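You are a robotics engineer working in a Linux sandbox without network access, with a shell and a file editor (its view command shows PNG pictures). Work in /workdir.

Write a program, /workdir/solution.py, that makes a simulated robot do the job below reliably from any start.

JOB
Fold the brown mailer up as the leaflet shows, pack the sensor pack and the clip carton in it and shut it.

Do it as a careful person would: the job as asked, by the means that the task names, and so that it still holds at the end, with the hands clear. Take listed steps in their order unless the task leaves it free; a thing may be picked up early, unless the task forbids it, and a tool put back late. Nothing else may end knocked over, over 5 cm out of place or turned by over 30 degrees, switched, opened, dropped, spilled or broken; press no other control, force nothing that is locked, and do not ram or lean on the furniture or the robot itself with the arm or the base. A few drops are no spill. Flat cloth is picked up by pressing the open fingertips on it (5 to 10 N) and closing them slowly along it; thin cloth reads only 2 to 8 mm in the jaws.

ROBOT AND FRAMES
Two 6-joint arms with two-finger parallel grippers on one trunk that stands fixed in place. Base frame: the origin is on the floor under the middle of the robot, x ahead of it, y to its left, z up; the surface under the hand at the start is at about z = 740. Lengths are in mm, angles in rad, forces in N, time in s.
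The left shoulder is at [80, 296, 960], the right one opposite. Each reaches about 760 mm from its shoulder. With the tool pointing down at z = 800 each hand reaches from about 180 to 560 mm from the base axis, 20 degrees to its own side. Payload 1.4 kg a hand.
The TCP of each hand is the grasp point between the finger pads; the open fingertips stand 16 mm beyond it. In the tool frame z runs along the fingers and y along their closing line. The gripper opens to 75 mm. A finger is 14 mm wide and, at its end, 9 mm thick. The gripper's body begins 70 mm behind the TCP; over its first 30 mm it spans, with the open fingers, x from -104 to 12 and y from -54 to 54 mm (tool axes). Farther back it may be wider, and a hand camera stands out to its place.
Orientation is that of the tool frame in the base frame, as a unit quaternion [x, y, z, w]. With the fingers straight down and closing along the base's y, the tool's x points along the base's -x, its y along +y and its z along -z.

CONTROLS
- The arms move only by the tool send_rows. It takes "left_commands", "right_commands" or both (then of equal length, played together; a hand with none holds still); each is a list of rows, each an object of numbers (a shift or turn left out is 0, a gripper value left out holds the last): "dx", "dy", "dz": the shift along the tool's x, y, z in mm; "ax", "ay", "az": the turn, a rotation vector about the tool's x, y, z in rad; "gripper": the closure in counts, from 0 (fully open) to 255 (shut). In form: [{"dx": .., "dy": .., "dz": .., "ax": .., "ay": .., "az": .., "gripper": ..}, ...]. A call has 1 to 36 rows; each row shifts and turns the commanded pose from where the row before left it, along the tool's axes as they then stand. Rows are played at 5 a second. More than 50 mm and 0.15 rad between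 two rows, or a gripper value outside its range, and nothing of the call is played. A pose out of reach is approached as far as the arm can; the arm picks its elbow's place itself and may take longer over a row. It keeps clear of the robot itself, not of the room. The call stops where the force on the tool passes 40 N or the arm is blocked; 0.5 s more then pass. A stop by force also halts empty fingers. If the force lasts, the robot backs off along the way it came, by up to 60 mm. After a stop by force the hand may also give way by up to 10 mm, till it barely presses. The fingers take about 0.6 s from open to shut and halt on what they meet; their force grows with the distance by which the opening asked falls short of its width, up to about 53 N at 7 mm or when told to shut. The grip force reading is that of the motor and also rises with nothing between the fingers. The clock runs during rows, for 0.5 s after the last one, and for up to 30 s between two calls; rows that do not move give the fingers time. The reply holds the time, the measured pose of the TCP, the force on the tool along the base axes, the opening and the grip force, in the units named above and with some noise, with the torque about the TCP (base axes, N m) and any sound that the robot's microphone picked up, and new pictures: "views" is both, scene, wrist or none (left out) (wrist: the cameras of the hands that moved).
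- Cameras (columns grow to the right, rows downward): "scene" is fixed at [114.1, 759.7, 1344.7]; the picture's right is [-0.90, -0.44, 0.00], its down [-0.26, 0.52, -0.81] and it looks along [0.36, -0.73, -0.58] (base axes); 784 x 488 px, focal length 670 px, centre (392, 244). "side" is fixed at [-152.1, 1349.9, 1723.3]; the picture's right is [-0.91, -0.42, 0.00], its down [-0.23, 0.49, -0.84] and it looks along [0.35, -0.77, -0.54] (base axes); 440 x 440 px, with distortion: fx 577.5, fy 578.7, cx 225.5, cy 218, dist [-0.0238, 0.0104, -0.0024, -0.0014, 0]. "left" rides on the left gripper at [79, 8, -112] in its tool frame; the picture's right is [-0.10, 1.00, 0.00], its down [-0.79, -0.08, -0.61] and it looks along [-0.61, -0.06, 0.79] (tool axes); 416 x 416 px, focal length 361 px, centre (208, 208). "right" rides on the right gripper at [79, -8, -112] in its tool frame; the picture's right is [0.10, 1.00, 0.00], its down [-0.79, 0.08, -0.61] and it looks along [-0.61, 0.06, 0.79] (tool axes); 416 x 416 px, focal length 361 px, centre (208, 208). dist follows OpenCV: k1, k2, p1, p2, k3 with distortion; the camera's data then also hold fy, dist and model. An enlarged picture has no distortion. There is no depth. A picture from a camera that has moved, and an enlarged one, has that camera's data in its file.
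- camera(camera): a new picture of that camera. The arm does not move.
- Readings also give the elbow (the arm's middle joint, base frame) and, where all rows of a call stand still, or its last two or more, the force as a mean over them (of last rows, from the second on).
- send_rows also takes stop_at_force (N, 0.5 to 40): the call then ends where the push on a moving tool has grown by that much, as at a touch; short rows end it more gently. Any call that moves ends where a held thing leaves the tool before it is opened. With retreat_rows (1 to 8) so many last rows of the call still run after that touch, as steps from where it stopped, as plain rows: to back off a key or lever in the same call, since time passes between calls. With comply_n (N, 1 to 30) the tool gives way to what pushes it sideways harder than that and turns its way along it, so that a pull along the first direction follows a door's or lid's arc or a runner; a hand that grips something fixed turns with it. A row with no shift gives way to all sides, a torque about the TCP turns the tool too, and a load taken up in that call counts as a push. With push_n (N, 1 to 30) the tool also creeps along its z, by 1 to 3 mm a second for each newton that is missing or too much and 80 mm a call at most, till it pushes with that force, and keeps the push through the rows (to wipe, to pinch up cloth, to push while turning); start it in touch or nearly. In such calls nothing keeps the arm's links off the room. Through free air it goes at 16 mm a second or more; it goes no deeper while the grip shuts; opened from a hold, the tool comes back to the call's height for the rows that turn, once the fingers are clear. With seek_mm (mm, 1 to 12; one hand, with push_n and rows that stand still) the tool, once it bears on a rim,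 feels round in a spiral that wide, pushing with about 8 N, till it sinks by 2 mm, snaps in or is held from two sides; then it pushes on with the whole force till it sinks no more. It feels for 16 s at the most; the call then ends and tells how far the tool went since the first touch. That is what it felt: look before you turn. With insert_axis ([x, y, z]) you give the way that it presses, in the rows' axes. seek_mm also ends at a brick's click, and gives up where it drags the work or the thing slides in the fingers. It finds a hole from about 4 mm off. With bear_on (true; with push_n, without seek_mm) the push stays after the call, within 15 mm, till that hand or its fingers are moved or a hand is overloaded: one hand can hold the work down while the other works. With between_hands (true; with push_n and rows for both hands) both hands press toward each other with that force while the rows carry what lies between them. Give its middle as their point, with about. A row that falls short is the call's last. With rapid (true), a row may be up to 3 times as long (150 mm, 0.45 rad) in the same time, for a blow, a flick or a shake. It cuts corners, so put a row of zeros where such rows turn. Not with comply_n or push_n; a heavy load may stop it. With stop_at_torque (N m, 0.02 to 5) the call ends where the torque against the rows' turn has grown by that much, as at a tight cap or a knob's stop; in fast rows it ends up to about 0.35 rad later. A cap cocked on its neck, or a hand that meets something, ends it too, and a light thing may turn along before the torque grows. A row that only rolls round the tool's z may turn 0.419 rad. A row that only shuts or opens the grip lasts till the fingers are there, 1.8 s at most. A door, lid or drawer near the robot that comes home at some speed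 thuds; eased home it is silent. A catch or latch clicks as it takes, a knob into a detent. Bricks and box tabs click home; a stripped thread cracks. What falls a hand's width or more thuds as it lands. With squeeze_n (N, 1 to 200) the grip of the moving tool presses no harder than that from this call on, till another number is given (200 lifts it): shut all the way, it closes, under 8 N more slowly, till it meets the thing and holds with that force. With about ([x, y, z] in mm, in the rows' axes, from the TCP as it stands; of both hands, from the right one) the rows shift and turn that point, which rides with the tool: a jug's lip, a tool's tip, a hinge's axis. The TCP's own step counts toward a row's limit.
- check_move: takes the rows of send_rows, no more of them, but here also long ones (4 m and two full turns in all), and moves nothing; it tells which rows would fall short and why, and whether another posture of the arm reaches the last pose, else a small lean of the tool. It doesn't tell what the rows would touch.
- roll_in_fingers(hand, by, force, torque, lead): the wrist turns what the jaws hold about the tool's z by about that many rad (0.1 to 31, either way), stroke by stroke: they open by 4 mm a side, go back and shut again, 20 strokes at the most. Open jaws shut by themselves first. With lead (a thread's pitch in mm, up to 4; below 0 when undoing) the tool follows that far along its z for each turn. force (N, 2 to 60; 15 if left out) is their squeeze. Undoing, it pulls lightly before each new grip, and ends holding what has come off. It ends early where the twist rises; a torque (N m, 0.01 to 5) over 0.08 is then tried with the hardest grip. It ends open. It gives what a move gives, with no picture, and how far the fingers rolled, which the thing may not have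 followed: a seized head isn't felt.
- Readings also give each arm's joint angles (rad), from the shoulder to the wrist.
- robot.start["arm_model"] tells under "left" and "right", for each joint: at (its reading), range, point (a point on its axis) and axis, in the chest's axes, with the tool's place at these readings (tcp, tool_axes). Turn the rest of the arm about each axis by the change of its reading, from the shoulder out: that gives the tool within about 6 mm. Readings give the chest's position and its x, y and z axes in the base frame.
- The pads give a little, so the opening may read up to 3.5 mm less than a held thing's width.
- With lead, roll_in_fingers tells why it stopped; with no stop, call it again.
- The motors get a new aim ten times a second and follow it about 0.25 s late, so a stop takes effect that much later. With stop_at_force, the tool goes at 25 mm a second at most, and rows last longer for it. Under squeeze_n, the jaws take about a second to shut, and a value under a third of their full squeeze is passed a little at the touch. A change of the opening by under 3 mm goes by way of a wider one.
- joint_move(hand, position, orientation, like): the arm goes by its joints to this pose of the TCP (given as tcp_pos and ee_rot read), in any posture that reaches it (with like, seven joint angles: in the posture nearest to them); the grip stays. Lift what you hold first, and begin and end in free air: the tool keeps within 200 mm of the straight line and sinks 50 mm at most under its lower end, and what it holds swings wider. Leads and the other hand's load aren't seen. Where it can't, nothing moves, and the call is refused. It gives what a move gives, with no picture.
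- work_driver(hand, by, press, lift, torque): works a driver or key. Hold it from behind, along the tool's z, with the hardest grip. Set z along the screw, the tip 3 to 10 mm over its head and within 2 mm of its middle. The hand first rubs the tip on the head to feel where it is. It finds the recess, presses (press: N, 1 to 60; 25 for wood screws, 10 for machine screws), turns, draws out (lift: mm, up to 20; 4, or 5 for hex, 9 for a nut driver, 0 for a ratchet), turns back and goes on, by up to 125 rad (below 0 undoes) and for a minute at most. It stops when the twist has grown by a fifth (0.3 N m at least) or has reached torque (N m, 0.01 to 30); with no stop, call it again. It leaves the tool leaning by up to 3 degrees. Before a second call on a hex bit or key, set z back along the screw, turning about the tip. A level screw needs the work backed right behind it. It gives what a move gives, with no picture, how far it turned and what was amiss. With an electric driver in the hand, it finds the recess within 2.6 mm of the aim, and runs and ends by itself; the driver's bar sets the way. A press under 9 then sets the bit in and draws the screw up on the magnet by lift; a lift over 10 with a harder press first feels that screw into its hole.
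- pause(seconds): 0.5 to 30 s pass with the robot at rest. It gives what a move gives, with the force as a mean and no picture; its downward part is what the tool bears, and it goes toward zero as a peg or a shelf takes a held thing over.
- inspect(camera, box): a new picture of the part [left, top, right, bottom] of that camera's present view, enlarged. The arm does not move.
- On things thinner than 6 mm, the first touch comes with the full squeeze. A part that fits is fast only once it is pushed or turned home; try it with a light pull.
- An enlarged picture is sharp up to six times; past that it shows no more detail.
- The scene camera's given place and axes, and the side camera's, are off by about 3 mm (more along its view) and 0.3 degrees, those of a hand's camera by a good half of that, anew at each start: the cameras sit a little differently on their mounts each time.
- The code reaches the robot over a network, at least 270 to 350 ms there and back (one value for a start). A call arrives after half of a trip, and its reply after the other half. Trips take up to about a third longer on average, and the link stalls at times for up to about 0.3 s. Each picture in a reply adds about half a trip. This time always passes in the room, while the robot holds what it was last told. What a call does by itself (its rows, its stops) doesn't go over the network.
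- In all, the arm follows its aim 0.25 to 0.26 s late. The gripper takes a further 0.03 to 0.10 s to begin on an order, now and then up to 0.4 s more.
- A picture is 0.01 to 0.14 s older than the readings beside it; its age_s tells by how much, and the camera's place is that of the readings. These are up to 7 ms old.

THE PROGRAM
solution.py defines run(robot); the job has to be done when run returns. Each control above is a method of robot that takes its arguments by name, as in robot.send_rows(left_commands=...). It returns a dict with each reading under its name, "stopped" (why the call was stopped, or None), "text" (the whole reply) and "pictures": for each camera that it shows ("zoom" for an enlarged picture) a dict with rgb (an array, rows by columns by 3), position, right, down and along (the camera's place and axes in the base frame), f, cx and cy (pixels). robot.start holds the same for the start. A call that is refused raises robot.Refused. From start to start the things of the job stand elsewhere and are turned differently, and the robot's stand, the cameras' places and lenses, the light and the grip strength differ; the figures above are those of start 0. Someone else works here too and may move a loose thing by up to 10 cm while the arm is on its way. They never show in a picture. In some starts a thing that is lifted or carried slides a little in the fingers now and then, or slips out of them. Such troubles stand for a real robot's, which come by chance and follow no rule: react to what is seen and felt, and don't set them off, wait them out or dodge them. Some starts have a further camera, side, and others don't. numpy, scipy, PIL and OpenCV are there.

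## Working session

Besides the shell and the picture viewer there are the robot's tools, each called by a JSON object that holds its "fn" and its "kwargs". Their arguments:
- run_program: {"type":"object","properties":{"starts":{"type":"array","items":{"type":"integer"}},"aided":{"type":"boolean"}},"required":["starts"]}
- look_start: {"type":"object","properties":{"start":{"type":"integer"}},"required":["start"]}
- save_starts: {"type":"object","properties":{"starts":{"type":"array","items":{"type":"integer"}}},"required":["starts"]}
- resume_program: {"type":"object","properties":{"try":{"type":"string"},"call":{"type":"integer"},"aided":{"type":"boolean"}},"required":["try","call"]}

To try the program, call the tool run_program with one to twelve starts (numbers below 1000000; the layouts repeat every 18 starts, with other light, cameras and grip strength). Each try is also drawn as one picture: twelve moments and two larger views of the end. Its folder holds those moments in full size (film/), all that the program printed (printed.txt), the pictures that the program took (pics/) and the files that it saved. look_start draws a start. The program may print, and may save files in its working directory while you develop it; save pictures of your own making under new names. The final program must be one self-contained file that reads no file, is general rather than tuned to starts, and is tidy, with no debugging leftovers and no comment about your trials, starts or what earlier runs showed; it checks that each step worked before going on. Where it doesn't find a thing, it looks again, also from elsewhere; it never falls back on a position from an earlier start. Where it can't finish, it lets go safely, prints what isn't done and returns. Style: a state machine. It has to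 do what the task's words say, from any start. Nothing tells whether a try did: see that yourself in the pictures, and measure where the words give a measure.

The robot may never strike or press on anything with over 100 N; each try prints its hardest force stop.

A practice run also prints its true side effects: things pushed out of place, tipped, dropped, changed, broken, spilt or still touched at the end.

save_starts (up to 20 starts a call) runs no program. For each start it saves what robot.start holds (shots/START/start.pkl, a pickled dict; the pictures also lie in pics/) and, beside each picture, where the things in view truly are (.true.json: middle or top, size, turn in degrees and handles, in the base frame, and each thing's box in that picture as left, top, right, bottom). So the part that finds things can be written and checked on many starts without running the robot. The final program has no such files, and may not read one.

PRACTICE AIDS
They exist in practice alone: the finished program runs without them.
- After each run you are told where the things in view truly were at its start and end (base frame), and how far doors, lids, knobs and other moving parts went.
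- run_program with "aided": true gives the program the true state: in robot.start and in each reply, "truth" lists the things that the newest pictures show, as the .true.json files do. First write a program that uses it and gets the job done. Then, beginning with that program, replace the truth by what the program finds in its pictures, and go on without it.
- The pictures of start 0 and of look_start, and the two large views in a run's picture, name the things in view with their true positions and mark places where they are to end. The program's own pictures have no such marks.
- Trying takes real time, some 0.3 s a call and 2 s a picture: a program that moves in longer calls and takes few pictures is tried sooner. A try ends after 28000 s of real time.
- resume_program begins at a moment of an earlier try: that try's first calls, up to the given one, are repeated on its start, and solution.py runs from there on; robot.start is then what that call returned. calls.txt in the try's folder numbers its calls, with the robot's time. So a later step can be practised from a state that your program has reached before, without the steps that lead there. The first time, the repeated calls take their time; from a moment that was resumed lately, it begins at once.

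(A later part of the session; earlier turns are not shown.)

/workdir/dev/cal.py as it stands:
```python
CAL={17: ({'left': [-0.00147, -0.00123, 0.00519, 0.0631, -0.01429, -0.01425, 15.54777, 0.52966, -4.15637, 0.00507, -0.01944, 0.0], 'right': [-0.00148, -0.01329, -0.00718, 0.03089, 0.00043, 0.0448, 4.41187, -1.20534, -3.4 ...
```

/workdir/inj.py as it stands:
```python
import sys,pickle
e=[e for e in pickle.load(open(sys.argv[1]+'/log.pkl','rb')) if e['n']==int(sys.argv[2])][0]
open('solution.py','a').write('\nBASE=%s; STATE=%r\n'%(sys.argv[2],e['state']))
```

```bash
cd /workdir && ls dev && cat b.sh && wc -l dev/*.py
```

```text
aid.py
arms.py
cal.py
e1.py
e2.py
e3.py
e4.py
e5.py
e6.py
e7.py
eyes.py
fit0.py
kin.py
lab.py
model.py
skills.py
x1.py
x2.py
x3.py
x4.py
x5.py
x6.py
x7.py
#!/bin/bash
cd /workdir; ./mk.sh dev/kin.py dev/model.py dev/arms.py dev/eyes.py dev/skills.py dev/cal.py dev/aid.py dev/$1.py && shift && { [ -z "$2" ] || python3 inj.py "$@"; } && { [ -z "$1" ] || python3 dry.py "$@"; }
   61 dev/aid.py
  136 dev/arms.py
    1 dev/cal.py
   16 dev/e1.py
   18 dev/e2.py
   13 dev/e3.py
   18 dev/e4.py
   18 dev/e5.py
   31 dev/e6.py
   28 dev/e7.py
  187 dev/eyes.py
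   29 dev/fit0.py
   94 dev/kin.py
   93 dev/lab.py
  126 dev/model.py
  269 dev/skills.py
   18 dev/x1.py
    6 dev/x2.py
   25 dev/x3.py
   21 dev/x4.py
   17 dev/x5.py
    8 dev/x6.py
   16 dev/x7.py
 1249 total
```

```bash
cd /workdir && cat dev/kin.py dev/model.py dev/arms.py
```

```text
import cv2
import numpy as np
from functools import lru_cache
from itertools import product
from scipy.spatial.distance import cdist
from scipy.spatial.transform import Rotation
SIDE = {'left': 1.0, 'right': -1.0}
Q_LO = np.array([-2.583, -1.536, 0.035, -1.536, 0.035, -2.059])
Q_HI = np.array([3.019, 2.059, 3.054, 1.536, 3.107, 2.059])
Q_REF = np.array([0, 0, np.pi / 2, np.pi / 2, np.pi / 2, 0])
LINK_MASS = np.array([0, 1.47, 0.98, 0.47, 0.4, 0.7])
DOWN = np.diag([-1.0, 1.0, -1.0])
def unit(v):
    v = np.asarray(v, float)
    return v / np.linalg.norm(v)
def rot(v):
    return cv2.Rodrigues(np.array(v, float))[0]
def rotvec(R):
    return Rotation.from_matrix(R).as_rotvec()
def rot_z(a):
    c, s = np.cos(a), np.sin(a)
    return np.array([[c, -s, 0], [s, c, 0], [0, 0, 1.0]])
def chain(hand, q):
    s = SIDE[hand]
    pts = np.array([[60, 0, 919.1], [80, 0, 960], [80, 0, 1224], [325, 0, 1284], [325, 0, 1210], [325, 0, 1174.7], [281, 0, 1043.7]], float)
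    pts[:, 1] = 300 * s
    axes = np.array([[0, 0, -s], [0, 1, 0], [0, 1, 0], [0, 1, 0], [s, 0, 0], [0, 0, s]], float)
    R = DOWN.copy()
    for j in range(6):
        turn = rot(axes[j] * (q[j] - Q_REF[j]))
        pts[j + 1:] = (pts[j + 1:] - pts[j]) @ turn.T + pts[j]
        axes[j + 1:] = axes[j + 1:] @ turn.T
        R = turn @ R
    return pts, axes, R
def fk(hand, q):
    pts, _, R = chain(hand, q)
    return pts[6], R
def ik(hand, p, R):
    """Joint angles for a tool pose and how far inside the joints' ranges they lie (rad; below 0: out of reach)."""
    s = SIDE[hand]
    w = p - R @ [44.0, 0, 166.3] - [60, 300 * s, 960]
    yaw = np.arctan2(w[1], w[0])
    T = rot_z(-yaw) @ R
    z = T[:, 2]
    pitch = np.arctan2(-z[0], -z[2])
    lean = np.arcsin(np.clip(z[1], -1, 1))
    rest = (rot([0, pitch, 0]) @ rot([lean, 0, 0])).T @ T @ DOWN.T
    roll = np.arctan2(rest[1, 0], rest[0, 0])
    r = np.hypot(w[0], w[1]) - 20 + 74 * np.sin(pitch)
    h = w[2] + 74 * np.cos(pitch)
    a, b, d = 264.0, np.hypot(245, 60), np.hypot(r, h)
    bend = np.arccos(np.clip((d * d - a * a - b * b) / (2 * a * b), -1, 1))
    q2 = np.arctan2(r, h) - np.arctan2(b * np.sin(bend), a + b * np.cos(bend))
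    q3 = bend + np.arctan2(60, 245)
    q = np.array([-s * yaw, q2, q3, pitch + np.pi - q2 - q3, np.pi / 2 + s * lean, s * roll])
    return q, min((q - Q_LO).min(), (Q_HI - q).min(), (a + b - d) / 100)
def tool(azimuth, tilt=0.0, roll=0.0):
    """Fingers down, leaning by tilt so that they point toward azimuth; roll is about the vertical before the lean (degrees)."""
    az, t, r = np.radians([azimuth, tilt, roll])
    return rot_z(az) @ rot([0, -t, 0]) @ rot_z(r) @ DOWN
@lru_cache
def tool_balls(opening):
    half = opening / 2
    parts = [((0, y, 8), (-4, y + 10 * np.sign(y), -55), 7.5) for y in (-half - 3, half + 3)]
    parts += [((-8, y, 0), (-90, y + 8 * np.sign(y), -58), 8) for y in (-half - 4, half + 4)]
    parts += [((x, -max(32, half + 3), -78), (x, max(32, half + 3), -78), 15) for x in (-6, -48, -88)]
    parts += [((-44, 0, -100), (-44, 0, -175), 31), ((-85, 0, -95), (-85, 0, -100), 15), ((0, 0, -120), (82, 0, -118), 12), ((82, 0, -116), (84, 0, -118), 19)]
    return np.vstack([np.linspace(a, b, 7) for a, b, _ in parts]), np.repeat([r for _, _, r in parts], 7)
def arm_balls(hand, p, R, opening=0.0):
    """The gripper and the arm behind it as balls: centres and radii."""
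    pts, axes, _ = chain(hand, ik(hand, p, R)[0])
    out = axes[4] * SIDE[hand]
    links = [np.linspace(a, b, 7) for a, b in ((pts[4] + 35 * out, pts[4] + 62 * out), (pts[3], pts[4]), (pts[2], pts[3]))]
    C, r = tool_balls(opening)
    return np.vstack([p + C @ R.T] + links), np.r_[r, np.repeat([45, 50, 45], 7)]
def ball_gap(a, b):
    return (cdist(a[0], b[0]) - a[1][:, None] - b[1]).min()
def arm_gap(left, right):
    return ball_gap(arm_balls('left', *left), arm_balls('right', *right))
def weight_torque(hand, q):
    pts, axes, R = chain(hand, q)
    centres = np.vstack([pts[0], (pts[1:4] + pts[2:5]) / 2, pts[5], pts[6] + R @ [-40, 0, -90]])
    arms = np.cumsum((LINK_MASS[:, None] * centres)[::-1], 0)[::-1] - np.cumsum(LINK_MASS[::-1])[::-1, None] * pts[:6]
    return (axes * np.cross(arms / 1000, [0, 0, -9.81])).sum(1)
def base_pose(hand, error):
    """The turn and shift by which an arm's foot stands off its nominal place."""
    foot, turn = np.array([60, 300 * SIDE[hand], 919.0]), rot(error[9:])
    return turn, foot + error[6:9] - turn @ foot
def true_fk(hand, q, error):
    (p, R), (turn, shift) = fk(hand, q + error[:6]), base_pose(hand, error)
    return shift + turn @ p, turn @ R
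def true_ik(hand, p, R, error):
    turn, shift = base_pose(hand, error)
    return ik(hand, turn.T @ (p - shift), turn.T @ R)[0] - error[:6]
import cv2
TABLE_Z = 740.0
CARD = 1.7
def _panels():
    arc = [(10 * np.cos(a), -111.3 + 10 * np.sin(a)) for a in np.linspace(0, np.pi, 6)]
    corner = [(51.5 + 22 * np.cos(a), 246.3 + 22 * np.sin(a)) for a in np.linspace(0, np.pi / 2, 5)]
    out = {
        'base': (None, None, None, [(85.7, -53.5), (85.7, 53.5), (-85.7, 53.5), (-85.7, -53.5)]),
        'front': ('base', (0, -53.5), (-1, 0), [(83.3, -111.3), (83.3, -53.5), (-83.3, -53.5), (-83.3, -111.3)] + arc[::-1]),
        'back': ('base', (0, 53.5), (1, 0), [(83.3, 53.5), (83.3, 111.4), (-83.3, 111.4), (-83.3, 53.5)]),
        'lid': ('back', (0, 111.4), (1, 0), [(77.6, 111.4), (77.6, 216.2), (-77.6, 216.2), (-77.6, 111.4)]),
        'tuck': ('lid', (0, 216.2), (1, 0), [(73.5, 216.2)] + corner + [(-x, y) for x, y in corner[::-1]] + [(-73.5, 216.2)]),
    }
    ear = [(83.3, 55.5), (129.5, 55.5), (133, 59.5), (133, 93.5), (108.5, 107.5), (83.3, 109.5)]
    for tag, s in (('R', 1), ('L', -1)):
        side = {
            'front_ear': ('front', 83.3, [(x, -y) for x, y in ear[::-1]]),
            'back_ear': ('back', 83.3, ear),
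            'outer': ('base', 85.7, [(85.7, -54.3), (143.8, -54.3), (143.8, 54.3), (85.7, 54.3)]),
            'top': ('outer' + tag, 143.8, [(143.8, -51.3), (148.8, -51.1), (148.8, 51.1), (143.8, 51.3)]),
            'inner': ('top' + tag, 148.8, [(148.8, -51.1), (205, -48.5), (205, 48.5), (148.8, 51.1)]),
            'wing': ('lid', 77.6, [(77.6, 113), (88, 115), (103, 125), (116, 140.5), (127.3, 158), (127.3, 194), (77.6, 211)]),
        }
        for name, (parent, x, outline) in side.items():
            out[name + tag] = (parent, (s * x, 0), (0, -s), [(s * u, v) for u, v in outline][::s])
    return {k: (p, h and np.array([*h, 1.0]), a and np.array([*a, 0.0]), np.array(o, float)) for k, (p, h, a, o) in out.items()}
PANELS = _panels()
SLOTS = [np.array([(x - 1.6, y - 11.2), (x - 1.6, y + 11.2), (x + 1.6, y + 11.2), (x + 1.6, y - 11.2)]) for x in (-80.8, 80.8) for y in (-27.8, 27.8)]
def inside(poly, pts):
    a, b = poly, np.roll(poly, -1, 0)
    x, y = pts[..., 0, None], pts[..., 1, None]
    cross = ((a[:, 1] > y) != (b[:, 1] > y)) & (x < (b[:, 0] - a[:, 0]) * (y - a[:, 1]) / (b[:, 1] - a[:, 1] + 1e-12) + a[:, 0])
    return cross.sum(-1) % 2 == 1
def rim(poly, gap):
    pts, normals = [], []
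    for a, b in zip(poly, np.roll(poly, -1, 0)):
        n = max(1, int(round(np.linalg.norm(b - a) / gap)))
        t = unit(b - a)
        pts += [a + (b - a) * (i + 0.5) / n for i in range(n)]
        normals += [(t[1], -t[0])] * n
    return np.array(pts), np.array(normals)
def flat_rim(gap=5.0):
    P, N = [], []
    for name, (_, _, _, poly) in PANELS.items():
        p, n = rim(poly, gap)
        free = ~np.any([inside(o[3], p + 4 * n) for o in PANELS.values()], 0)
        P.append(p[free]); N.append(n[free])
    return np.vstack(P), np.vstack(N)
def project(pic, P, pose=None):
    c, R = pose if pose is not None else cam_pose(pic)
    d = (P - c) @ R
    z = np.maximum(d[..., 2], 1.0)
    return np.stack([pic['cx'] + pic['f'] * d[..., 0] / z, pic['cy'] + pic['f'] * d[..., 1] / z], -1)
def cam_pose(pic):
    R = np.array([pic['right'], pic['down'], pic['along']], float).T
    return np.array(pic['position'], float), Rotation.from_matrix(R).as_matrix()
def warmth(rgb):
    f = cv2.GaussianBlur(rgb.astype(np.float32), (0, 0), 0.7)
    return (f[..., 0] - f[..., 2]) / (f[..., 0] + f[..., 2] + 30)
def sample(img, uv):
    uv = (uv - 0.5).astype(np.float32)
    flat = uv.reshape(-1, uv.shape[-2], 2) if uv.ndim > 2 else uv[None]
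    return cv2.remap(img, flat[..., 0], flat[..., 1], cv2.INTER_LINEAR, borderValue=np.nan).reshape(uv.shape[:-1] + img.shape[2:])


def heading(v):
    return np.degrees(np.arctan2(v[1], v[0]))


def wrap(degrees):
    return (degrees + 180) % 360 - 180


class Mailer:
    """Where the mailer lies and how far each panel is folded (degrees)."""

    def __init__(self, centre=(0, 0), yaw=0.0):
        self.centre, self.yaw = np.array([centre[0], centre[1], TABLE_Z]), yaw
        self.angle = {name: 0.0 for name in PANELS}

    def axes(self):
        return rot_z(np.radians(self.yaw))

    def at(self, x, y, z=0.0):
        return self.centre + self.axes() @ [x, y, z]

    def way(self, x, y, z=0.0):
        return self.axes() @ [x, y, z]

    def local(self, p):
        return (p - self.centre) @ self.axes()

    def frames(self):
        """For each panel, the turn and shift that take its flat outline to its place in the room."""
        out = {'base': (self.axes(), self.centre)}
        for name, (parent, hinge, axis, _) in PANELS.items():
            if parent:
                R, t = out[parent]
                turn = rot(axis * np.radians(self.angle[name]))
                out[name] = R @ turn, t + R @ (hinge - turn @ hinge)
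        return out

    def on(self, name, x, y, z=1.0):
        R, t = self.frames()[name]
        return t + R @ [x, y, z]

    def folded(self, **angles):
        other = Mailer(self.centre, self.yaw)
        other.angle = {**self.angle, **angles}
        return other

    def cloud(self, skip=()):
        """Points all over the raised parts of the card."""
        pts = np.vstack([t + PANEL_POINTS[name] @ R.T for name, (R, t) in self.frames().items() if name not in skip])
        return pts[pts[:, 2] > TABLE_Z + 4]


def panel_points(outline, gap=10.0):
    grid = np.stack(np.meshgrid(*[np.arange(a + gap / 2, b, gap) for a, b in zip(outline.min(0), outline.max(0))]), -1).reshape(-1, 2)
    pts = np.vstack([rim(outline, 0.7 * gap)[0], grid[inside(outline, grid)]])
    return np.c_[pts, np.ones(len(pts))]


PANEL_POINTS = {name: panel_points(panel[3]) for name, panel in PANELS.items()}
RIMS = {name: [np.c_[part, np.full(len(part), z)] for part, z in zip(rim(panel[3], 3.5), (1.0, 0.0))] for name, panel in PANELS.items()}
RIM_PANEL = np.concatenate([[name] * len(pts) for name, (pts, _) in RIMS.items()])
from dataclasses import dataclass, replace
STIFFNESS = np.array([80, 80, 80, 10, 10, 10.0])
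FRICTION_LAG = np.radians([0.15, 0.45, 0.4, 0.25, 0.14, 0.16])
FLEX = 0.1
TIP = (0.0, 0.0, 16.0)
UP = np.array([0, 0, 1.0])
OTHER = {'left': 'right', 'right': 'left'}
ROW_KEYS = ('dx', 'dy', 'dz', 'ax', 'ay', 'az')


class Snag(Exception):
    """A step did not go as planned."""


@dataclass
class Way:
    """The tool's point `at` lies at `p` and pushes with `push`."""
    p: np.ndarray
    R: np.ndarray
    push: np.ndarray = (0.0, 0.0, 0.0)
    at: np.ndarray = TIP

    def tcp(self):
        return self.p - self.R @ self.at

    def shifted(self, by, push=(0.0, 0.0, 0.0)):
        return replace(self, p=self.p + by, push=push)

    def toward(self, other, u):
        start = self.tcp() + self.R @ other.at
        R = self.R @ rot(u * rotvec(self.R.T @ other.R))
        return Way(start + u * (other.p - start), R, (1 - u) * np.array(self.push) + u * np.array(other.push), other.at)


def rest_way(hand):
    return Way(np.array([300, 340 * SIDE[hand], 930.0]), DOWN)


class Hands:
    """Moves the tools in true coordinates, allowing for joint offsets, softness and friction."""

    def __init__(self, robot):
        self.robot, self.reply = robot, robot.start
        self.offset = {h: np.zeros(12) for h in SIDE}
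        self.command, self.goal, self.lag = {}, {}, {}
        for hand in SIDE:
            self.resync(hand)

    def reading(self, hand):
        return np.array(self.reply[hand + '_tcp_pos'], float), Rotation.from_quat(self.reply[hand + '_ee_rot']).as_matrix()

    def joints(self, hand):
        """The joint angles with their flex under weight and load, but without their offsets."""
        q = ik(hand, *self.reading(hand))[0]
        return q + FLEX * (weight_torque(hand, q) / STIFFNESS + q - ik(hand, *self.command[hand])[0])

    def pose(self, hand):
        return true_fk(hand, self.joints(hand), self.offset[hand])

    def point(self, hand, at=TIP):
        p, R = self.pose(hand)
        return p + R @ at

    def gap(self, hand):
        return self.reply[hand + '_finger_gap']

    def resync(self, hand):
        self.command[hand] = self.reading(hand)
        self.goal[hand] = Way(self.point(hand), self.pose(hand)[1])
        self.lag[hand] = np.zeros(6)

    def _aim(self, hand, way, slow):
        before, q = (true_ik(hand, w.tcp(), w.R, self.offset[hand]) for w in (self.goal[hand], way))
        self.lag[hand] = np.clip(self.lag[hand] + 2 * (q - before), -FRICTION_LAG, FRICTION_LAG)
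        self.goal[hand] = way
        pts, axes, _ = chain(hand, q)
        torque = np.cross(axes, pts[6] + way.R @ way.at - pts[:6]) @ way.push / 1000
        give = ((1 + FLEX) * torque - FLEX * weight_torque(hand, q)) / STIFFNESS
        return fk(hand, q + slow * self.lag[hand] + give)

    def _play(self, paths, slow, settle=0, **options):
        rows = {h: [] for h in paths}
        for ways in zip(*paths.values()):
            steps = {}
            for hand, way in zip(paths, ways):
                (p0, R0), (p1, R1) = self.command[hand], self._aim(hand, way, slow)
                steps[hand] = R0.T @ (p1 - p0), rotvec(R0.T @ R1)
                self.command[hand] = p1, R1
            n = max(int(max(np.linalg.norm(d) / 49, np.linalg.norm(a) / 0.149)) + 1 for d, a in steps.values())
            for hand, (d, a) in steps.items():
                rows[hand] += [dict(zip(ROW_KEYS, np.r_[rot(a * i / n).T @ d / n, a / n].tolist())) for i in range(n)]
        self._send({h: r + [{'dx': 0.0}] * settle for h, r in rows.items()}, **options)

    def _send(self, rows, **options):
        for i in range(0, max(map(len, rows.values())), 36):
            self.reply = self.robot.send_rows(**{h + '_commands': r[i:i + 36] for h, r in rows.items()}, **options)
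            if self.reply['stopped'] or 'out of reach' in self.reply['text']:
                for hand in rows:
                    self.resync(hand)
                raise Snag('the arm was stopped: %s' % (self.reply['stopped'] or 'a pose was out of reach'))

    def move(self, step=6.0, settle=0, **ways):
        """Straight lines through the given ways, `step` mm a row; two hands go in time with each other."""
        ways = {h: w if isinstance(w, list) else [w] for h, w in ways.items()}
        paths, last = {h: [] for h in ways}, {h: self.goal[h] for h in ways}
        for i in range(max(map(len, ways.values()))):
            nxt = {h: w[min(i, len(w) - 1)] for h, w in ways.items()}
            need = [[np.linalg.norm(w.p - last[h].toward(w, 0).p) / step, np.linalg.norm(rotvec(last[h].R.T @ w.R)) / min(0.12, step / 80),
                     np.linalg.norm(np.subtract(w.push, last[h].push)) / 2.5] for h, w in nxt.items()]
            n = max(1, int(np.ceil(np.max(need) - 0.01)))
            for hand, way in nxt.items():
                paths[hand] += [last[hand].toward(way, (k + 1) / n) for k in range(n)]
            last = nxt
        self._play(paths, step <= 15, settle)

    def swing(self, settle=0, **ways):
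        """A quick move through free air, straight in the joints."""
        ends = {h: (ik(h, self.goal[h].tcp(), self.goal[h].R)[0], ik(h, w.tcp(), w.R)[0]) for h, w in ways.items()}
        n = int(max(np.abs((b - a) / [0.08, 0.08, 0.08, 0.12, 0.12, 0.13]).max() for a, b in ends.values())) + 1
        paths = {h: [Way(*fk(h, a + (b - a) * (k + 1) / n), at=(0, 0, 0)) for k in range(n - 1)] + [ways[h]] for h, (a, b) in ends.items()}
        self._play(paths, False, settle)

    def recalibrate(self, hand, offset):
        self.offset[hand] = offset
        self.goal[hand] = Way(self.point(hand), self.pose(hand)[1])

    def wait(self, seconds):
        self.reply = self.robot.pause(seconds=seconds)

    def picture(self, *hands):
        self._send({h: [{'dx': 0.0}] * 2 for h in hands}, views='wrist')
        return self.reply['pictures']

    def grip(self, squeeze=200, **openings):
        rows = {h: [{'gripper': float(np.clip(255 * (1 - w / 75), 0, 255))}] for h, w in openings.items()}
        self._send(rows, squeeze_n=squeeze)
```

```bash
cd /workdir && cat dev/skills.py dev/cal.py dev/aid.py dev/x6.py
```

```text
PLATFORM = (165.0, 865.0)
LEAFLET_X = 585.0
CREASE_STIFFNESS = 0.0135


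def tool_gap(way, opening, cloud):
    """The least distance from the gripper, apart from its very tips, to these points."""
    x, y, z = ((cloud - way.tcp()) @ way.R).T
    s, y = 16 - z, np.abs(y)
    parts = ((16 - s, s - 81, x - 7, -(x + 7 + s) / 1.41, y - opening / 2 - np.interp(s, (25, 81), (9, 29)), opening / 2 - y if opening else -y - 99),
             (81 - s, s - 118, x - 12, -x - 104, y - max(45, opening / 2 + 17)),
             (103 - s, s - 230, np.hypot(x + 44, y) - 32),
             (112 - s, s - 160, -x, x - 103, y - 28))
    return min(np.max(part, 0).min() for part in parts)


def room(hand, way, opening=0.0, card=None, other=()):
    """How much room (mm) a pose leaves to the joints' ends, the robot, the table, the card and the other arm."""
    margin = 250 * ik(hand, way.tcp(), way.R)[1]
    if margin < 0:
        return margin - 100
    C, r = arm_balls(hand, way.tcp(), way.R, opening)
    clear = np.linalg.norm(C - way.tcp() - way.R @ TIP, axis=1) > 42 + opening / 5
    gaps = [margin, (np.hypot(np.maximum(C[:, 0] - PLATFORM[0], 0), np.maximum(C[:, 2] - PLATFORM[1], 0)) - r).min(),
            2 * (C[:, 2] - r - TABLE_Z)[clear].min(), (LEAFLET_X + 0.3 * (C[:, 2] - TABLE_Z) - C[:, 0] - r).min() + 10]
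    if card is not None and len(card):
        gaps += [2 * tool_gap(way, opening, card), (cdist(C[-21:], card).min(1) - r[-21:]).min()]
    return min(gaps + [ball_gap((C, r), balls) - 5 for balls in other])


def best(options, score):
    """The option with the highest score, and that score."""
    return max(((option, score(option)) for option in options), key=lambda pair: pair[1])


def support(R, direction):
    """The point of the shut fingertips that leads when they move in this direction."""
    x, y, _ = np.tanh(8 * (direction @ R))
    return np.array([7 * x, 9 * y, 16.0])


def sole(R):
    return support(R, -UP)


class Flap:
    """A panel turning on its crease, seen in the section that lies `along` mm from the middle of the crease."""

    def __init__(self, box, name, along=0.0, length=None):
        parent, hinge, axis, outline = PANELS[name]
        R, t = box.frames()[parent]
        out = np.cross(UP, axis)
        span = outline[np.abs((outline - hinge[:2]) @ out[:2]) < 1] @ np.abs(axis[:2])
        self.name, self.hinge = name, t + R @ (hinge + np.abs(axis) * (span.mean() + along))
        self.out, self.up = R @ out, R[:, 2]
        self.length = length or ((outline - hinge[:2]) @ out[:2]).max()
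        self.stiffness, self.rest = CREASE_STIFFNESS * np.ptp(span), box.angle[name]

    def moment(self, angle):
        return self.stiffness * np.clip(angle - self.rest, 0, 0.45 * angle + 4)

    def ray(self, angle):
        return np.cos(np.radians(angle)) * self.out + np.sin(np.radians(angle)) * self.up

    def angle_at(self, point):
        d = point - self.hinge
        return np.degrees(np.arctan2(d @ self.up, d @ self.out) + 1 / np.hypot(d @ self.up, d @ self.out))

    def turn(self, tilt, roll=90, skew=0):
        """The tool with the flat of its fingers toward the crease, leaning away from it by tilt and along it by skew."""
        return rot(np.radians(skew) * self.out) @ tool(heading(-self.out), tilt, roll)

    def face(self, R, angle, radius, load=1.0, bite=0.0):
        """The fingertips on the panel's outer face; while it is flatter than the fingers, its edge lies on their flat."""
        normal = self.ray(angle + 90)
        if normal @ R[:, 2] < 0:
            at = support(R, -self.out) - (self.length - radius) * UP
            return Way(self.hinge + self.length * self.ray(angle), R, load * self.moment(angle) / self.length * normal, at)
        at = support(R, normal - 0.5 * self.out * (angle < 90))
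        return Way(self.hinge + radius * self.ray(angle) - normal, R, load * self.moment(angle) / radius * (normal - bite * self.ray(angle)), at)

    def arc(self, R, start, end, radius, load=1.0, bite=0.0):
        angles = np.linspace(start, end, int(abs(end - start) / 12) + 2)
        return [self.face(R, a, radius, load, bite) for a in angles]

    def edge(self, R, angle, beyond=0.0, down=0.0, inward=0.0):
        """The fingertips against the panel's free edge."""
        push = -down * UP - inward * self.ray(angle) + self.moment(angle) / self.length * self.ray(angle + 90)
        return Way(self.hinge + (self.length + beyond) * self.ray(angle) - UP, R, push, support(R, -self.out))


def wall_grasp(box, x, roll, skew, raised=0.0, lean=0.0):
    """The pinch on the upright front wall, with the base raised about the back crease and the wall leaning back."""
    crease = box.at(x, 53.5 - 107 * np.cos(np.radians(raised)), 1 + 107 * np.sin(np.radians(raised)))
    turn = rot(np.radians(-lean) * box.way(1, 0))
    return Way(crease + 30 * turn @ UP, turn @ tool(box.yaw + roll, skew))


class Job:
    def __init__(self, hands, eyes):
        self.hands, self.eyes = hands, eyes

    def rest(self, *hands):
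        self.hands.swing(**{h: rest_way(h) for h in hands or SIDE})

    def survey(self):
        """Finds the flat blank, and with it the arms' offsets."""
        hands, eyes = self.hands, self.eyes
        hands.grip(left=0, right=0)
        views = []
        for hand, s in SIDE.items():
            hands.swing(**{hand: looking_at(np.array([420, 50 + 30 * s, TABLE_Z]), tool(-45 * s, 0, 0), 400), OTHER[hand]: rest_way(OTHER[hand])})
            views += eyes.hand_views(hand)
        self.rest()
        views += eyes.fixed_views()
        box, score = eyes.search_blank(views)
        quality = eyes.align(views, box, (45, 35, 25, 16, 10, 6, 4), calibrate=True)
        print('first', box.centre, box.yaw, score, quality)
        for hand in SIDE:
            for way in calibration_ways(hand, box):
                hands.swing(settle=1, **{hand: way})
                views += eyes.hand_views(hand)
            self.rest(hand)
        quality = eyes.align(views, box, (16, 10, 6, 4, 3, 3), calibrate=True)
        print('then', box.centre, box.yaw, quality)
        eyes.box = box
        return views

    def touch_down(self, hand, way, force, height=70):
        """Sets the fingertips down from above and keeps them pressed; tells how much higher than expected they met something."""
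        self.hands.swing(**{hand: way.shifted(height * UP)})
        self.hands.move(20, **{hand: way.shifted(18 * UP)})
        self.hands.move(5, settle=1, **{hand: [way.shifted(-3 * UP), way.shifted(-2 * UP, -force * UP)]})
        return self.hands.point(hand, sole(way.R))[2] - (way.tcp() + way.R @ sole(way.R))[2]

    def rise(self, hand, by=70):
        goal = self.hands.goal[hand]
        self.hands.move(6, **{hand: [goal.shifted(0), goal.shifted(10 * UP)]})
        self.hands.move(25, **{hand: goal.shifted(by * UP)})

    def holding_way(self, hand, points, work, card=None):
        """The roomiest way to press on one of these points while the other hand goes through `work`."""
        other = [arm_balls(OTHER[hand], w.tcp(), w.R) for w in work]
        turns = [tool(azimuth, tilt, roll) for azimuth in range(-150, 151, 25) for tilt in (15, 30, 45) for roll in (-90, -45, 0, 45, 90)]
        return best((Way(p, R, at=sole(R)) for p in points for R in turns), lambda w: min(40, room(hand, w, 0, card, other)) + 10 * -w.R[2, 2])

    def pry(self, hand, flap, R, to, preload):
        """Raises the edge of a flat flap by friction, while the other hand holds the blank."""
        level = self.touch_down(hand, flap.edge(R, 0, 12), 3, 50)
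        flap.hinge = flap.hinge + level * UP
        self.hands.move(3, settle=1, **{hand: [flap.edge(R, 0, 0, 3, 3), flap.edge(R, 0, 0, 3, 5.5)]})
        say('edge %.1f' % level, hand)
        self.hands.move(2, **{hand: [flap.edge(R, 0, 0, 0, preload + 0.5), flap.edge(R, 500 / flap.length, 0, 0, preload)]})
        self.hands.move(flap.length / 15, **{hand: [flap.edge(R, a, 0, 0, preload) for a in np.linspace(12, to, 5)]})
        say('pried', hand)
        self.hands.move(10, **{hand: self.hands.goal[hand].shifted(0.8 * flap.length ** 0.5 * 8 * flap.out)})

    def pinch(self, hand, way):
        """Takes hold of the raised front wall."""
        hands = self.hands
        over = way.shifted(-11 * self.eyes.box.way(0, 1) * np.cos(np.radians(self.eyes.box.angle['front'])) / 0.6)
        hands.grip(**{hand: 65})
        hands.swing(**{hand: over.shifted(50 * UP)})
        hands.move(12, **{hand: over})
        hands.move(8, settle=1, **{hand: way})
        hands.grip(30, **{hand: 0})
        say('pinched', hand)

    def let_go(self, hand):
        self.hands.grip(**{hand: 40})
        self.hands.move(12, **{hand: self.hands.goal[hand].shifted(-50 * self.hands.goal[hand].R[:, 2])})
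        self.rest(hand)
        self.hands.grip(**{hand: 0})

    def carry(self, goal):
        """Takes the mailer by its front wall and sets it down at the goal's pose, taking hold anew where a wrist runs out."""
        for _ in range(4):
            box = self.eyes.see()
            turn = wrap(goal.yaw - box.yaw)
            if abs(turn) < 5 and np.linalg.norm(goal.centre - box.centre) < 12:
                return
            poses = [Mailer(box.centre + u * (goal.centre - box.centre), box.yaw + u * turn) for u in np.linspace(0, 1, 11)]
            def reach(plan):
                hand, grasp = plan[0], plan[1:]
                rooms = np.minimum.accumulate([min(room(hand, wall_grasp(b, *grasp).shifted(h * UP), 30) for h in (0, 50)) for b in poses])
                count = (rooms > 18).sum()
                return count + min(rooms[count - 1], 50) / 60 - abs(plan[3]) / 500
            plan, count = best(product(SIDE, (-40, 40), (0, 180), (-15, 0, 15, 30)), reach)
            if count < 2:
                raise Snag('the front wall is out of reach')
            hand, ways = plan[0], [wall_grasp(b, *plan[1:]) for b in poses[:int(count)]]
            print(plan, count)
            self.pinch(hand, ways[0])
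            self.hands.move(12, settle=2, **{hand: [w.shifted(3 * UP) for w in ways] + ways[-1:]})
            fake(tuple(poses[int(count) - 1].centre[:2]), poses[int(count) - 1].yaw); say('carried', hand)
            self.let_go(hand)

    def fold_back_wall(self):
        """Holds the back wall down and swings the base up against it."""
        hands, box = self.hands, self.eyes.see()
        def arc(start, end, load=1.0):
            ways = []
            for a in np.linspace(start, end, int(abs(end - start) / 10) + 2):
                way = wall_grasp(box, 40, 180, 25, a, 25 * max(0, a - 85) / 63)
                normal = box.way(0, np.sin(np.radians(a)), np.cos(np.radians(a)))
                ways.append(way.shifted(0, load * (0.01 * a * normal - np.interp(a, (40, 85, 120, 150), (0, 4, 3, 1)) * UP)))
            return ways
        upright = np.array([box.at(x, 53.5, z) for x in range(-200, 201, 10) for z in range(5, 110, 10)])
        hold, score = self.holding_way('right', [box.at(x, 80, 2) for x in (-40, 0, 40)], arc(0, 90)[::3], upright)
        print(score, hold.R[:, 2])
        self.pinch('left', arc(0, 0)[0])
        self.touch_down('right', hold, 10)
        hands.move(8, settle=1, left=arc(0, 90))
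        say(90, 'left')
        self.rise('right', 15)
        hands.move(20, right=hands.goal['right'].shifted(box.way(0, 120, 30)))
        self.rest('right')
        hands.move(6, settle=1, left=arc(90, 147))
        say(147, 'left')
        hands.wait(8)
        hands.move(8, settle=1, left=arc(147, 0, 0.3))
        self.let_go('left')

    def lean_lid_back(self):
        """Creases the upright lid backward, so that it stays out of the hands' way."""
        hands, box = self.hands, self.eyes.see()
        def grasp(y, z, lean, push=0.0):
            turn = rot(np.radians(-lean) * box.way(1, 0))
            return Way(box.at(10, y, z) + 14 * turn @ UP, turn @ tool(box.yaw + 180, 20), push * box.way(0, -0.4, -0.9))
        y, z = box.local(box.on('lid', 0, 216.2))[1:]
        start = grasp(y, z, 90 - box.angle['back'] - box.angle['lid'])
        hands.grip(right=65)
        hands.swing(right=start.shifted(-70 * start.R[:, 2]))
        hands.move(12, settle=1, right=start)
        hands.grip(30, right=0)
        say('tuck', 'right')
        hands.move(8, settle=1, right=grasp(100, 156, 26)); say('back', 'right')
        hands.move(4, settle=1, right=grasp(98, 142, 30, 4)); say('mid', 'right')
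        hands.move(4, settle=1, right=grasp(92, 120, 34, 4)); say('Z', 'right')
        hands.wait(8)
        hands.move(8, settle=1, right=[grasp(110, 128, 36), grasp(128, 134, 42)]); say('up', 'right')
        self.let_go('right')

    def fold_front_wall(self, hand='left'):
        """Folds the raised front wall on past the upright, so far that it springs back to it."""
        hands, box = self.hands, self.eyes.see()
        wall = Flap(box, 'front', -35)
        roll, score = best((90, -90), lambda r: min(room(hand, w) for w in wall.arc(wall.turn(45, r), 45, 150, 44)))
        R = wall.turn(45, roll)
        hold, sh = self.holding_way(OTHER[hand], [box.at(x, y, 2) for y in (0, 10) for x in (60, 40)], wall.arc(R, 45, 120, 44)[::2], np.vstack([box.cloud(), box.folded(front=120).cloud()]))
        print(score, sh, hold.R[:, 2])
        self.touch_down(OTHER[hand], hold, 9)
        start = wall.face(R, wall.rest, 44, 0)
        hands.swing(**{hand: start.shifted(40 * wall.out + 30 * UP)})
        hands.move(12, **{hand: start.shifted(10 * wall.out)})
        hands.move(5, settle=1, **{hand: wall.arc(R, wall.rest, 125, 44, 1, 0.3)})
        say(125, hand)
        self.rise(OTHER[hand], 100)
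        self.rest(OTHER[hand])
        hands.move(4, settle=1, **{hand: [wall.face(R, a, r, 1, 0.6) for a, r in ((135, 42), (150, 38))]})
        say(wall.angle_at(hands.point(hand, hands.goal[hand].at)), hand)
        hands.move(4, settle=1, **{hand: hands.goal[hand].shifted(0, -7 * UP)})
        say(wall.angle_at(hands.point(hand, hands.goal[hand].at)), hand)
        hands.wait(8)
        hands.move(6, **{hand: wall.arc(R, 150, 80, 44, 0)})
        hands.move(12, **{hand: hands.goal[hand].shifted(30 * wall.out + 50 * UP)})
        self.rest()
CAL={17: ({'left': [-0.00147, -0.00123, 0.00519, 0.0631, -0.01429, -0.01425, 15.54777, 0.52966, -4.15637, 0.00507, -0.01944, 0.0], 'right': [-0.00148, -0.01329, -0.00718, 0.03089, 0.00043, 0.0448, 4.41187, -1.20534, -3.47618, -0.00447, -0.00479, -0.0]}, {'left': [1.62552, -1.693, 0.84643, 0.00121, 0.00168, 0.00056], 'right': [0.04503, 0.26514, 0.82487, 0.00254, -0.00318, -0.00226], 'scene': [-0.71141, 2.05346, 0.24955, 0.00094, -0.00101, 0.00112], 'side': [-0.03882, 0.01653, -1.21186, -0.00184, -0.00111, -0.00089]}), 5: ({'left': [-0.00267, -0.00977, 0.00123, 0.03515, -0.0129, 0.01621, 9.99807, -1.29796, -4.41364, 0.00604, -0.0141, 0.0], 'right': [0.00585, -0.00498, -0.00089, 0.06729, 0.0324, 0.01446, 16.05046, 1.88875, -3.54283, -0.00075, -0.01414, 0.0]}, {'left': [0.79186, -0.3683, 1.68059, -0.00042, 0.00171, 0.00083], 'right': [0.47739, 0.45526, 1.2884, 0.00376, 0.00123, 0.00076], 'scene': [-0.59048, -0.34237, 6.55521, -0.00491, 0.00291, 0.00389], 'side': [0.58621, -2.17645, 6.11831, 0.00118, 0.00232, -0.00227]})}
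import pickle
BASE=0; STATE={}
np.set_printoptions(precision=1, suppress=True, linewidth=200)
NAMES={'front wall':'front','back wall':'back','lid':'lid','tuck flap':'tuck'}
for t,n in (('L','left'),('R','right')):
    NAMES.update({n+' '+a:b+t for a,b in [('front ear','front_ear'),('back ear','back_ear'),('outer wall','outer'),('wall top','top'),('inner wall','inner'),('lid wing','wing')]})
class Tap:
    """Logs every call and keeps the newest truth."""
    def __init__(s,robot): s.r=robot; s.start=robot.start; s.n=BASE; s.things=dict(STATE.get('things',{})); s.log=[]; s.H=None; s.note(robot.start,'start')
    def note(s,rep,name):
        for t in rep.get('truth') or []: s.things[t['name'].replace('brown mailer ','')]=t
        s.log.append({k:v for k,v in rep.items() if k!='pictures'}|{'call':name,'n':s.n,'state':s.H and {'things':dict(s.things),'hands':{h:[np.array(x,float).tolist() for x in (*s.H.command[h],s.H.lag[h],s.H.goal[h].p,s.H.goal[h].R,s.H.goal[h].push,s.H.goal[h].at)] for h in SIDE}}})
        for l in rep.get('text','').split('\n'):
            if any(w in l for w in ('click','thud','sound','crack','out of reach')): print('  >>',l[:200])
    def __getattr__(s,name):
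        if name=='Refused': return s.r.Refused
        def call(**k):
            rep=getattr(s.r,name)(**k); s.n+=1; s.note(rep,name); return rep
        return call
class TruthEyes(Eyes):
    def __init__(s,tap,hands): super().__init__(tap,hands); s.tap=tap
    def see(s,*a,**k):
        m=s.tap.things['brown mailer']; b=s.box; b.centre=np.array([*m['centre'][:2],TABLE_Z]); b.yaw=float(m['yaw'])
        for n,t in s.tap.things.items():
            if n in NAMES: b.angle[NAMES[n]]=t['now']
        return b
def say(tag,hand=None,at=None):
    b=J.eyes.see(); m=T.things['brown mailer']; t=''
    if hand:
        g=J.hands.goal[hand]; p=J.hands.point(hand,g.at)
        t='%s err%s F%s g%.0f'%(b.local(p),(p-g.p)@b.axes(),np.array(J.hands.reply[hand+'_ft_force'])@b.axes(),J.hands.gap(hand))
    print('#%d'%T.n,tag,t,'| %.0f,%.0f,%.0f%s'%(*b.centre[:2],b.yaw,' z%s t%s'%(m['centre'][2],m['tilt']) if m['tilt'] or m['centre'][2]>741 else ''),' '.join('%s=%.0f'%(k.replace('front','f').replace('back','b').replace('_ear','e').replace('outer','o').replace('inner','i').replace('top','t').replace('wing','w'),v) for k,v in b.angle.items() if abs(v)>1.5))
def fake(centre=None,yaw=None,**angles):
    if type(T.r).__name__!='M': return
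    m=T.things['brown mailer']=dict(T.things['brown mailer'])
    if centre: m['centre']=[*centre,741]; m['yaw']=yaw
    for n,k in NAMES.items():
        if k in angles: T.things[n]=dict(T.things[n],now=angles[k])
    T.r.cur['truth']=[]
def zoom(P=(0,0,30),size=220,cam='scene'):
    global SC
    if cam not in SC: SC[cam]=(T.start.get('pictures') or {}).get(cam) or T.camera(camera=cam)['pictures'][cam]
    pic=SC[cam]; P=J.eyes.see().at(*P); h,w=pic['rgb'].shape[:2]
    u,v=project(pic,P); k=pic['f']/np.linalg.norm(P-pic['position'])*size/2
    T.inspect(camera=cam,box=[int(max(0,u-k*1.5)),int(max(0,v-k)),int(min(w,u+k*1.5)),int(min(h,v+k))])
SC={}
def run(robot):
    global J,T
    T=Tap(robot); H=Hands(T)
    if 'pictures' not in T.start or 'scene' not in T.start['pictures']: T.start['pictures']={'scene':None}
    J=Job(H,TruthEyes(T,H)); J.eyes.see()
    if START in CAL:
        for h in SIDE: H.offset[h]=np.array(CAL[START][0][h]); H.resync(h)
        J.eyes.mounts={k:np.array(v) for k,v in CAL[START][1].items()}
    for h,v in STATE.get('hands',{}).items():
        v=[np.array(x) for x in v]; H.command[h]=tuple(v[:2]); H.lag[h]=v[2]; H.goal[h]=Way(*v[3:])
    T.H=H
    try: exp()
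    except Snag as e: say('SNAG %s'%e)
    finally:
        if type(robot).__name__!='M': pickle.dump(T.log,open('log.pkl','wb'))
START=17
def exp():
    H=J.hands; H.grip(left=0,right=0); J.rest()
    J.carry(Mailer((387,100),180)); fake((387,100),180)
    J.fold_back_wall(); fake(back=87,front=48); say('back')
    J.lean_lid_back(); fake(lid=-48); say('lid')
    J.fold_front_wall(); fake(front=88); say('end')
    J.carry(Mailer((420,0),-90)); fake((420,0),-90); say('A'); zoom((0,0,80),350)
```

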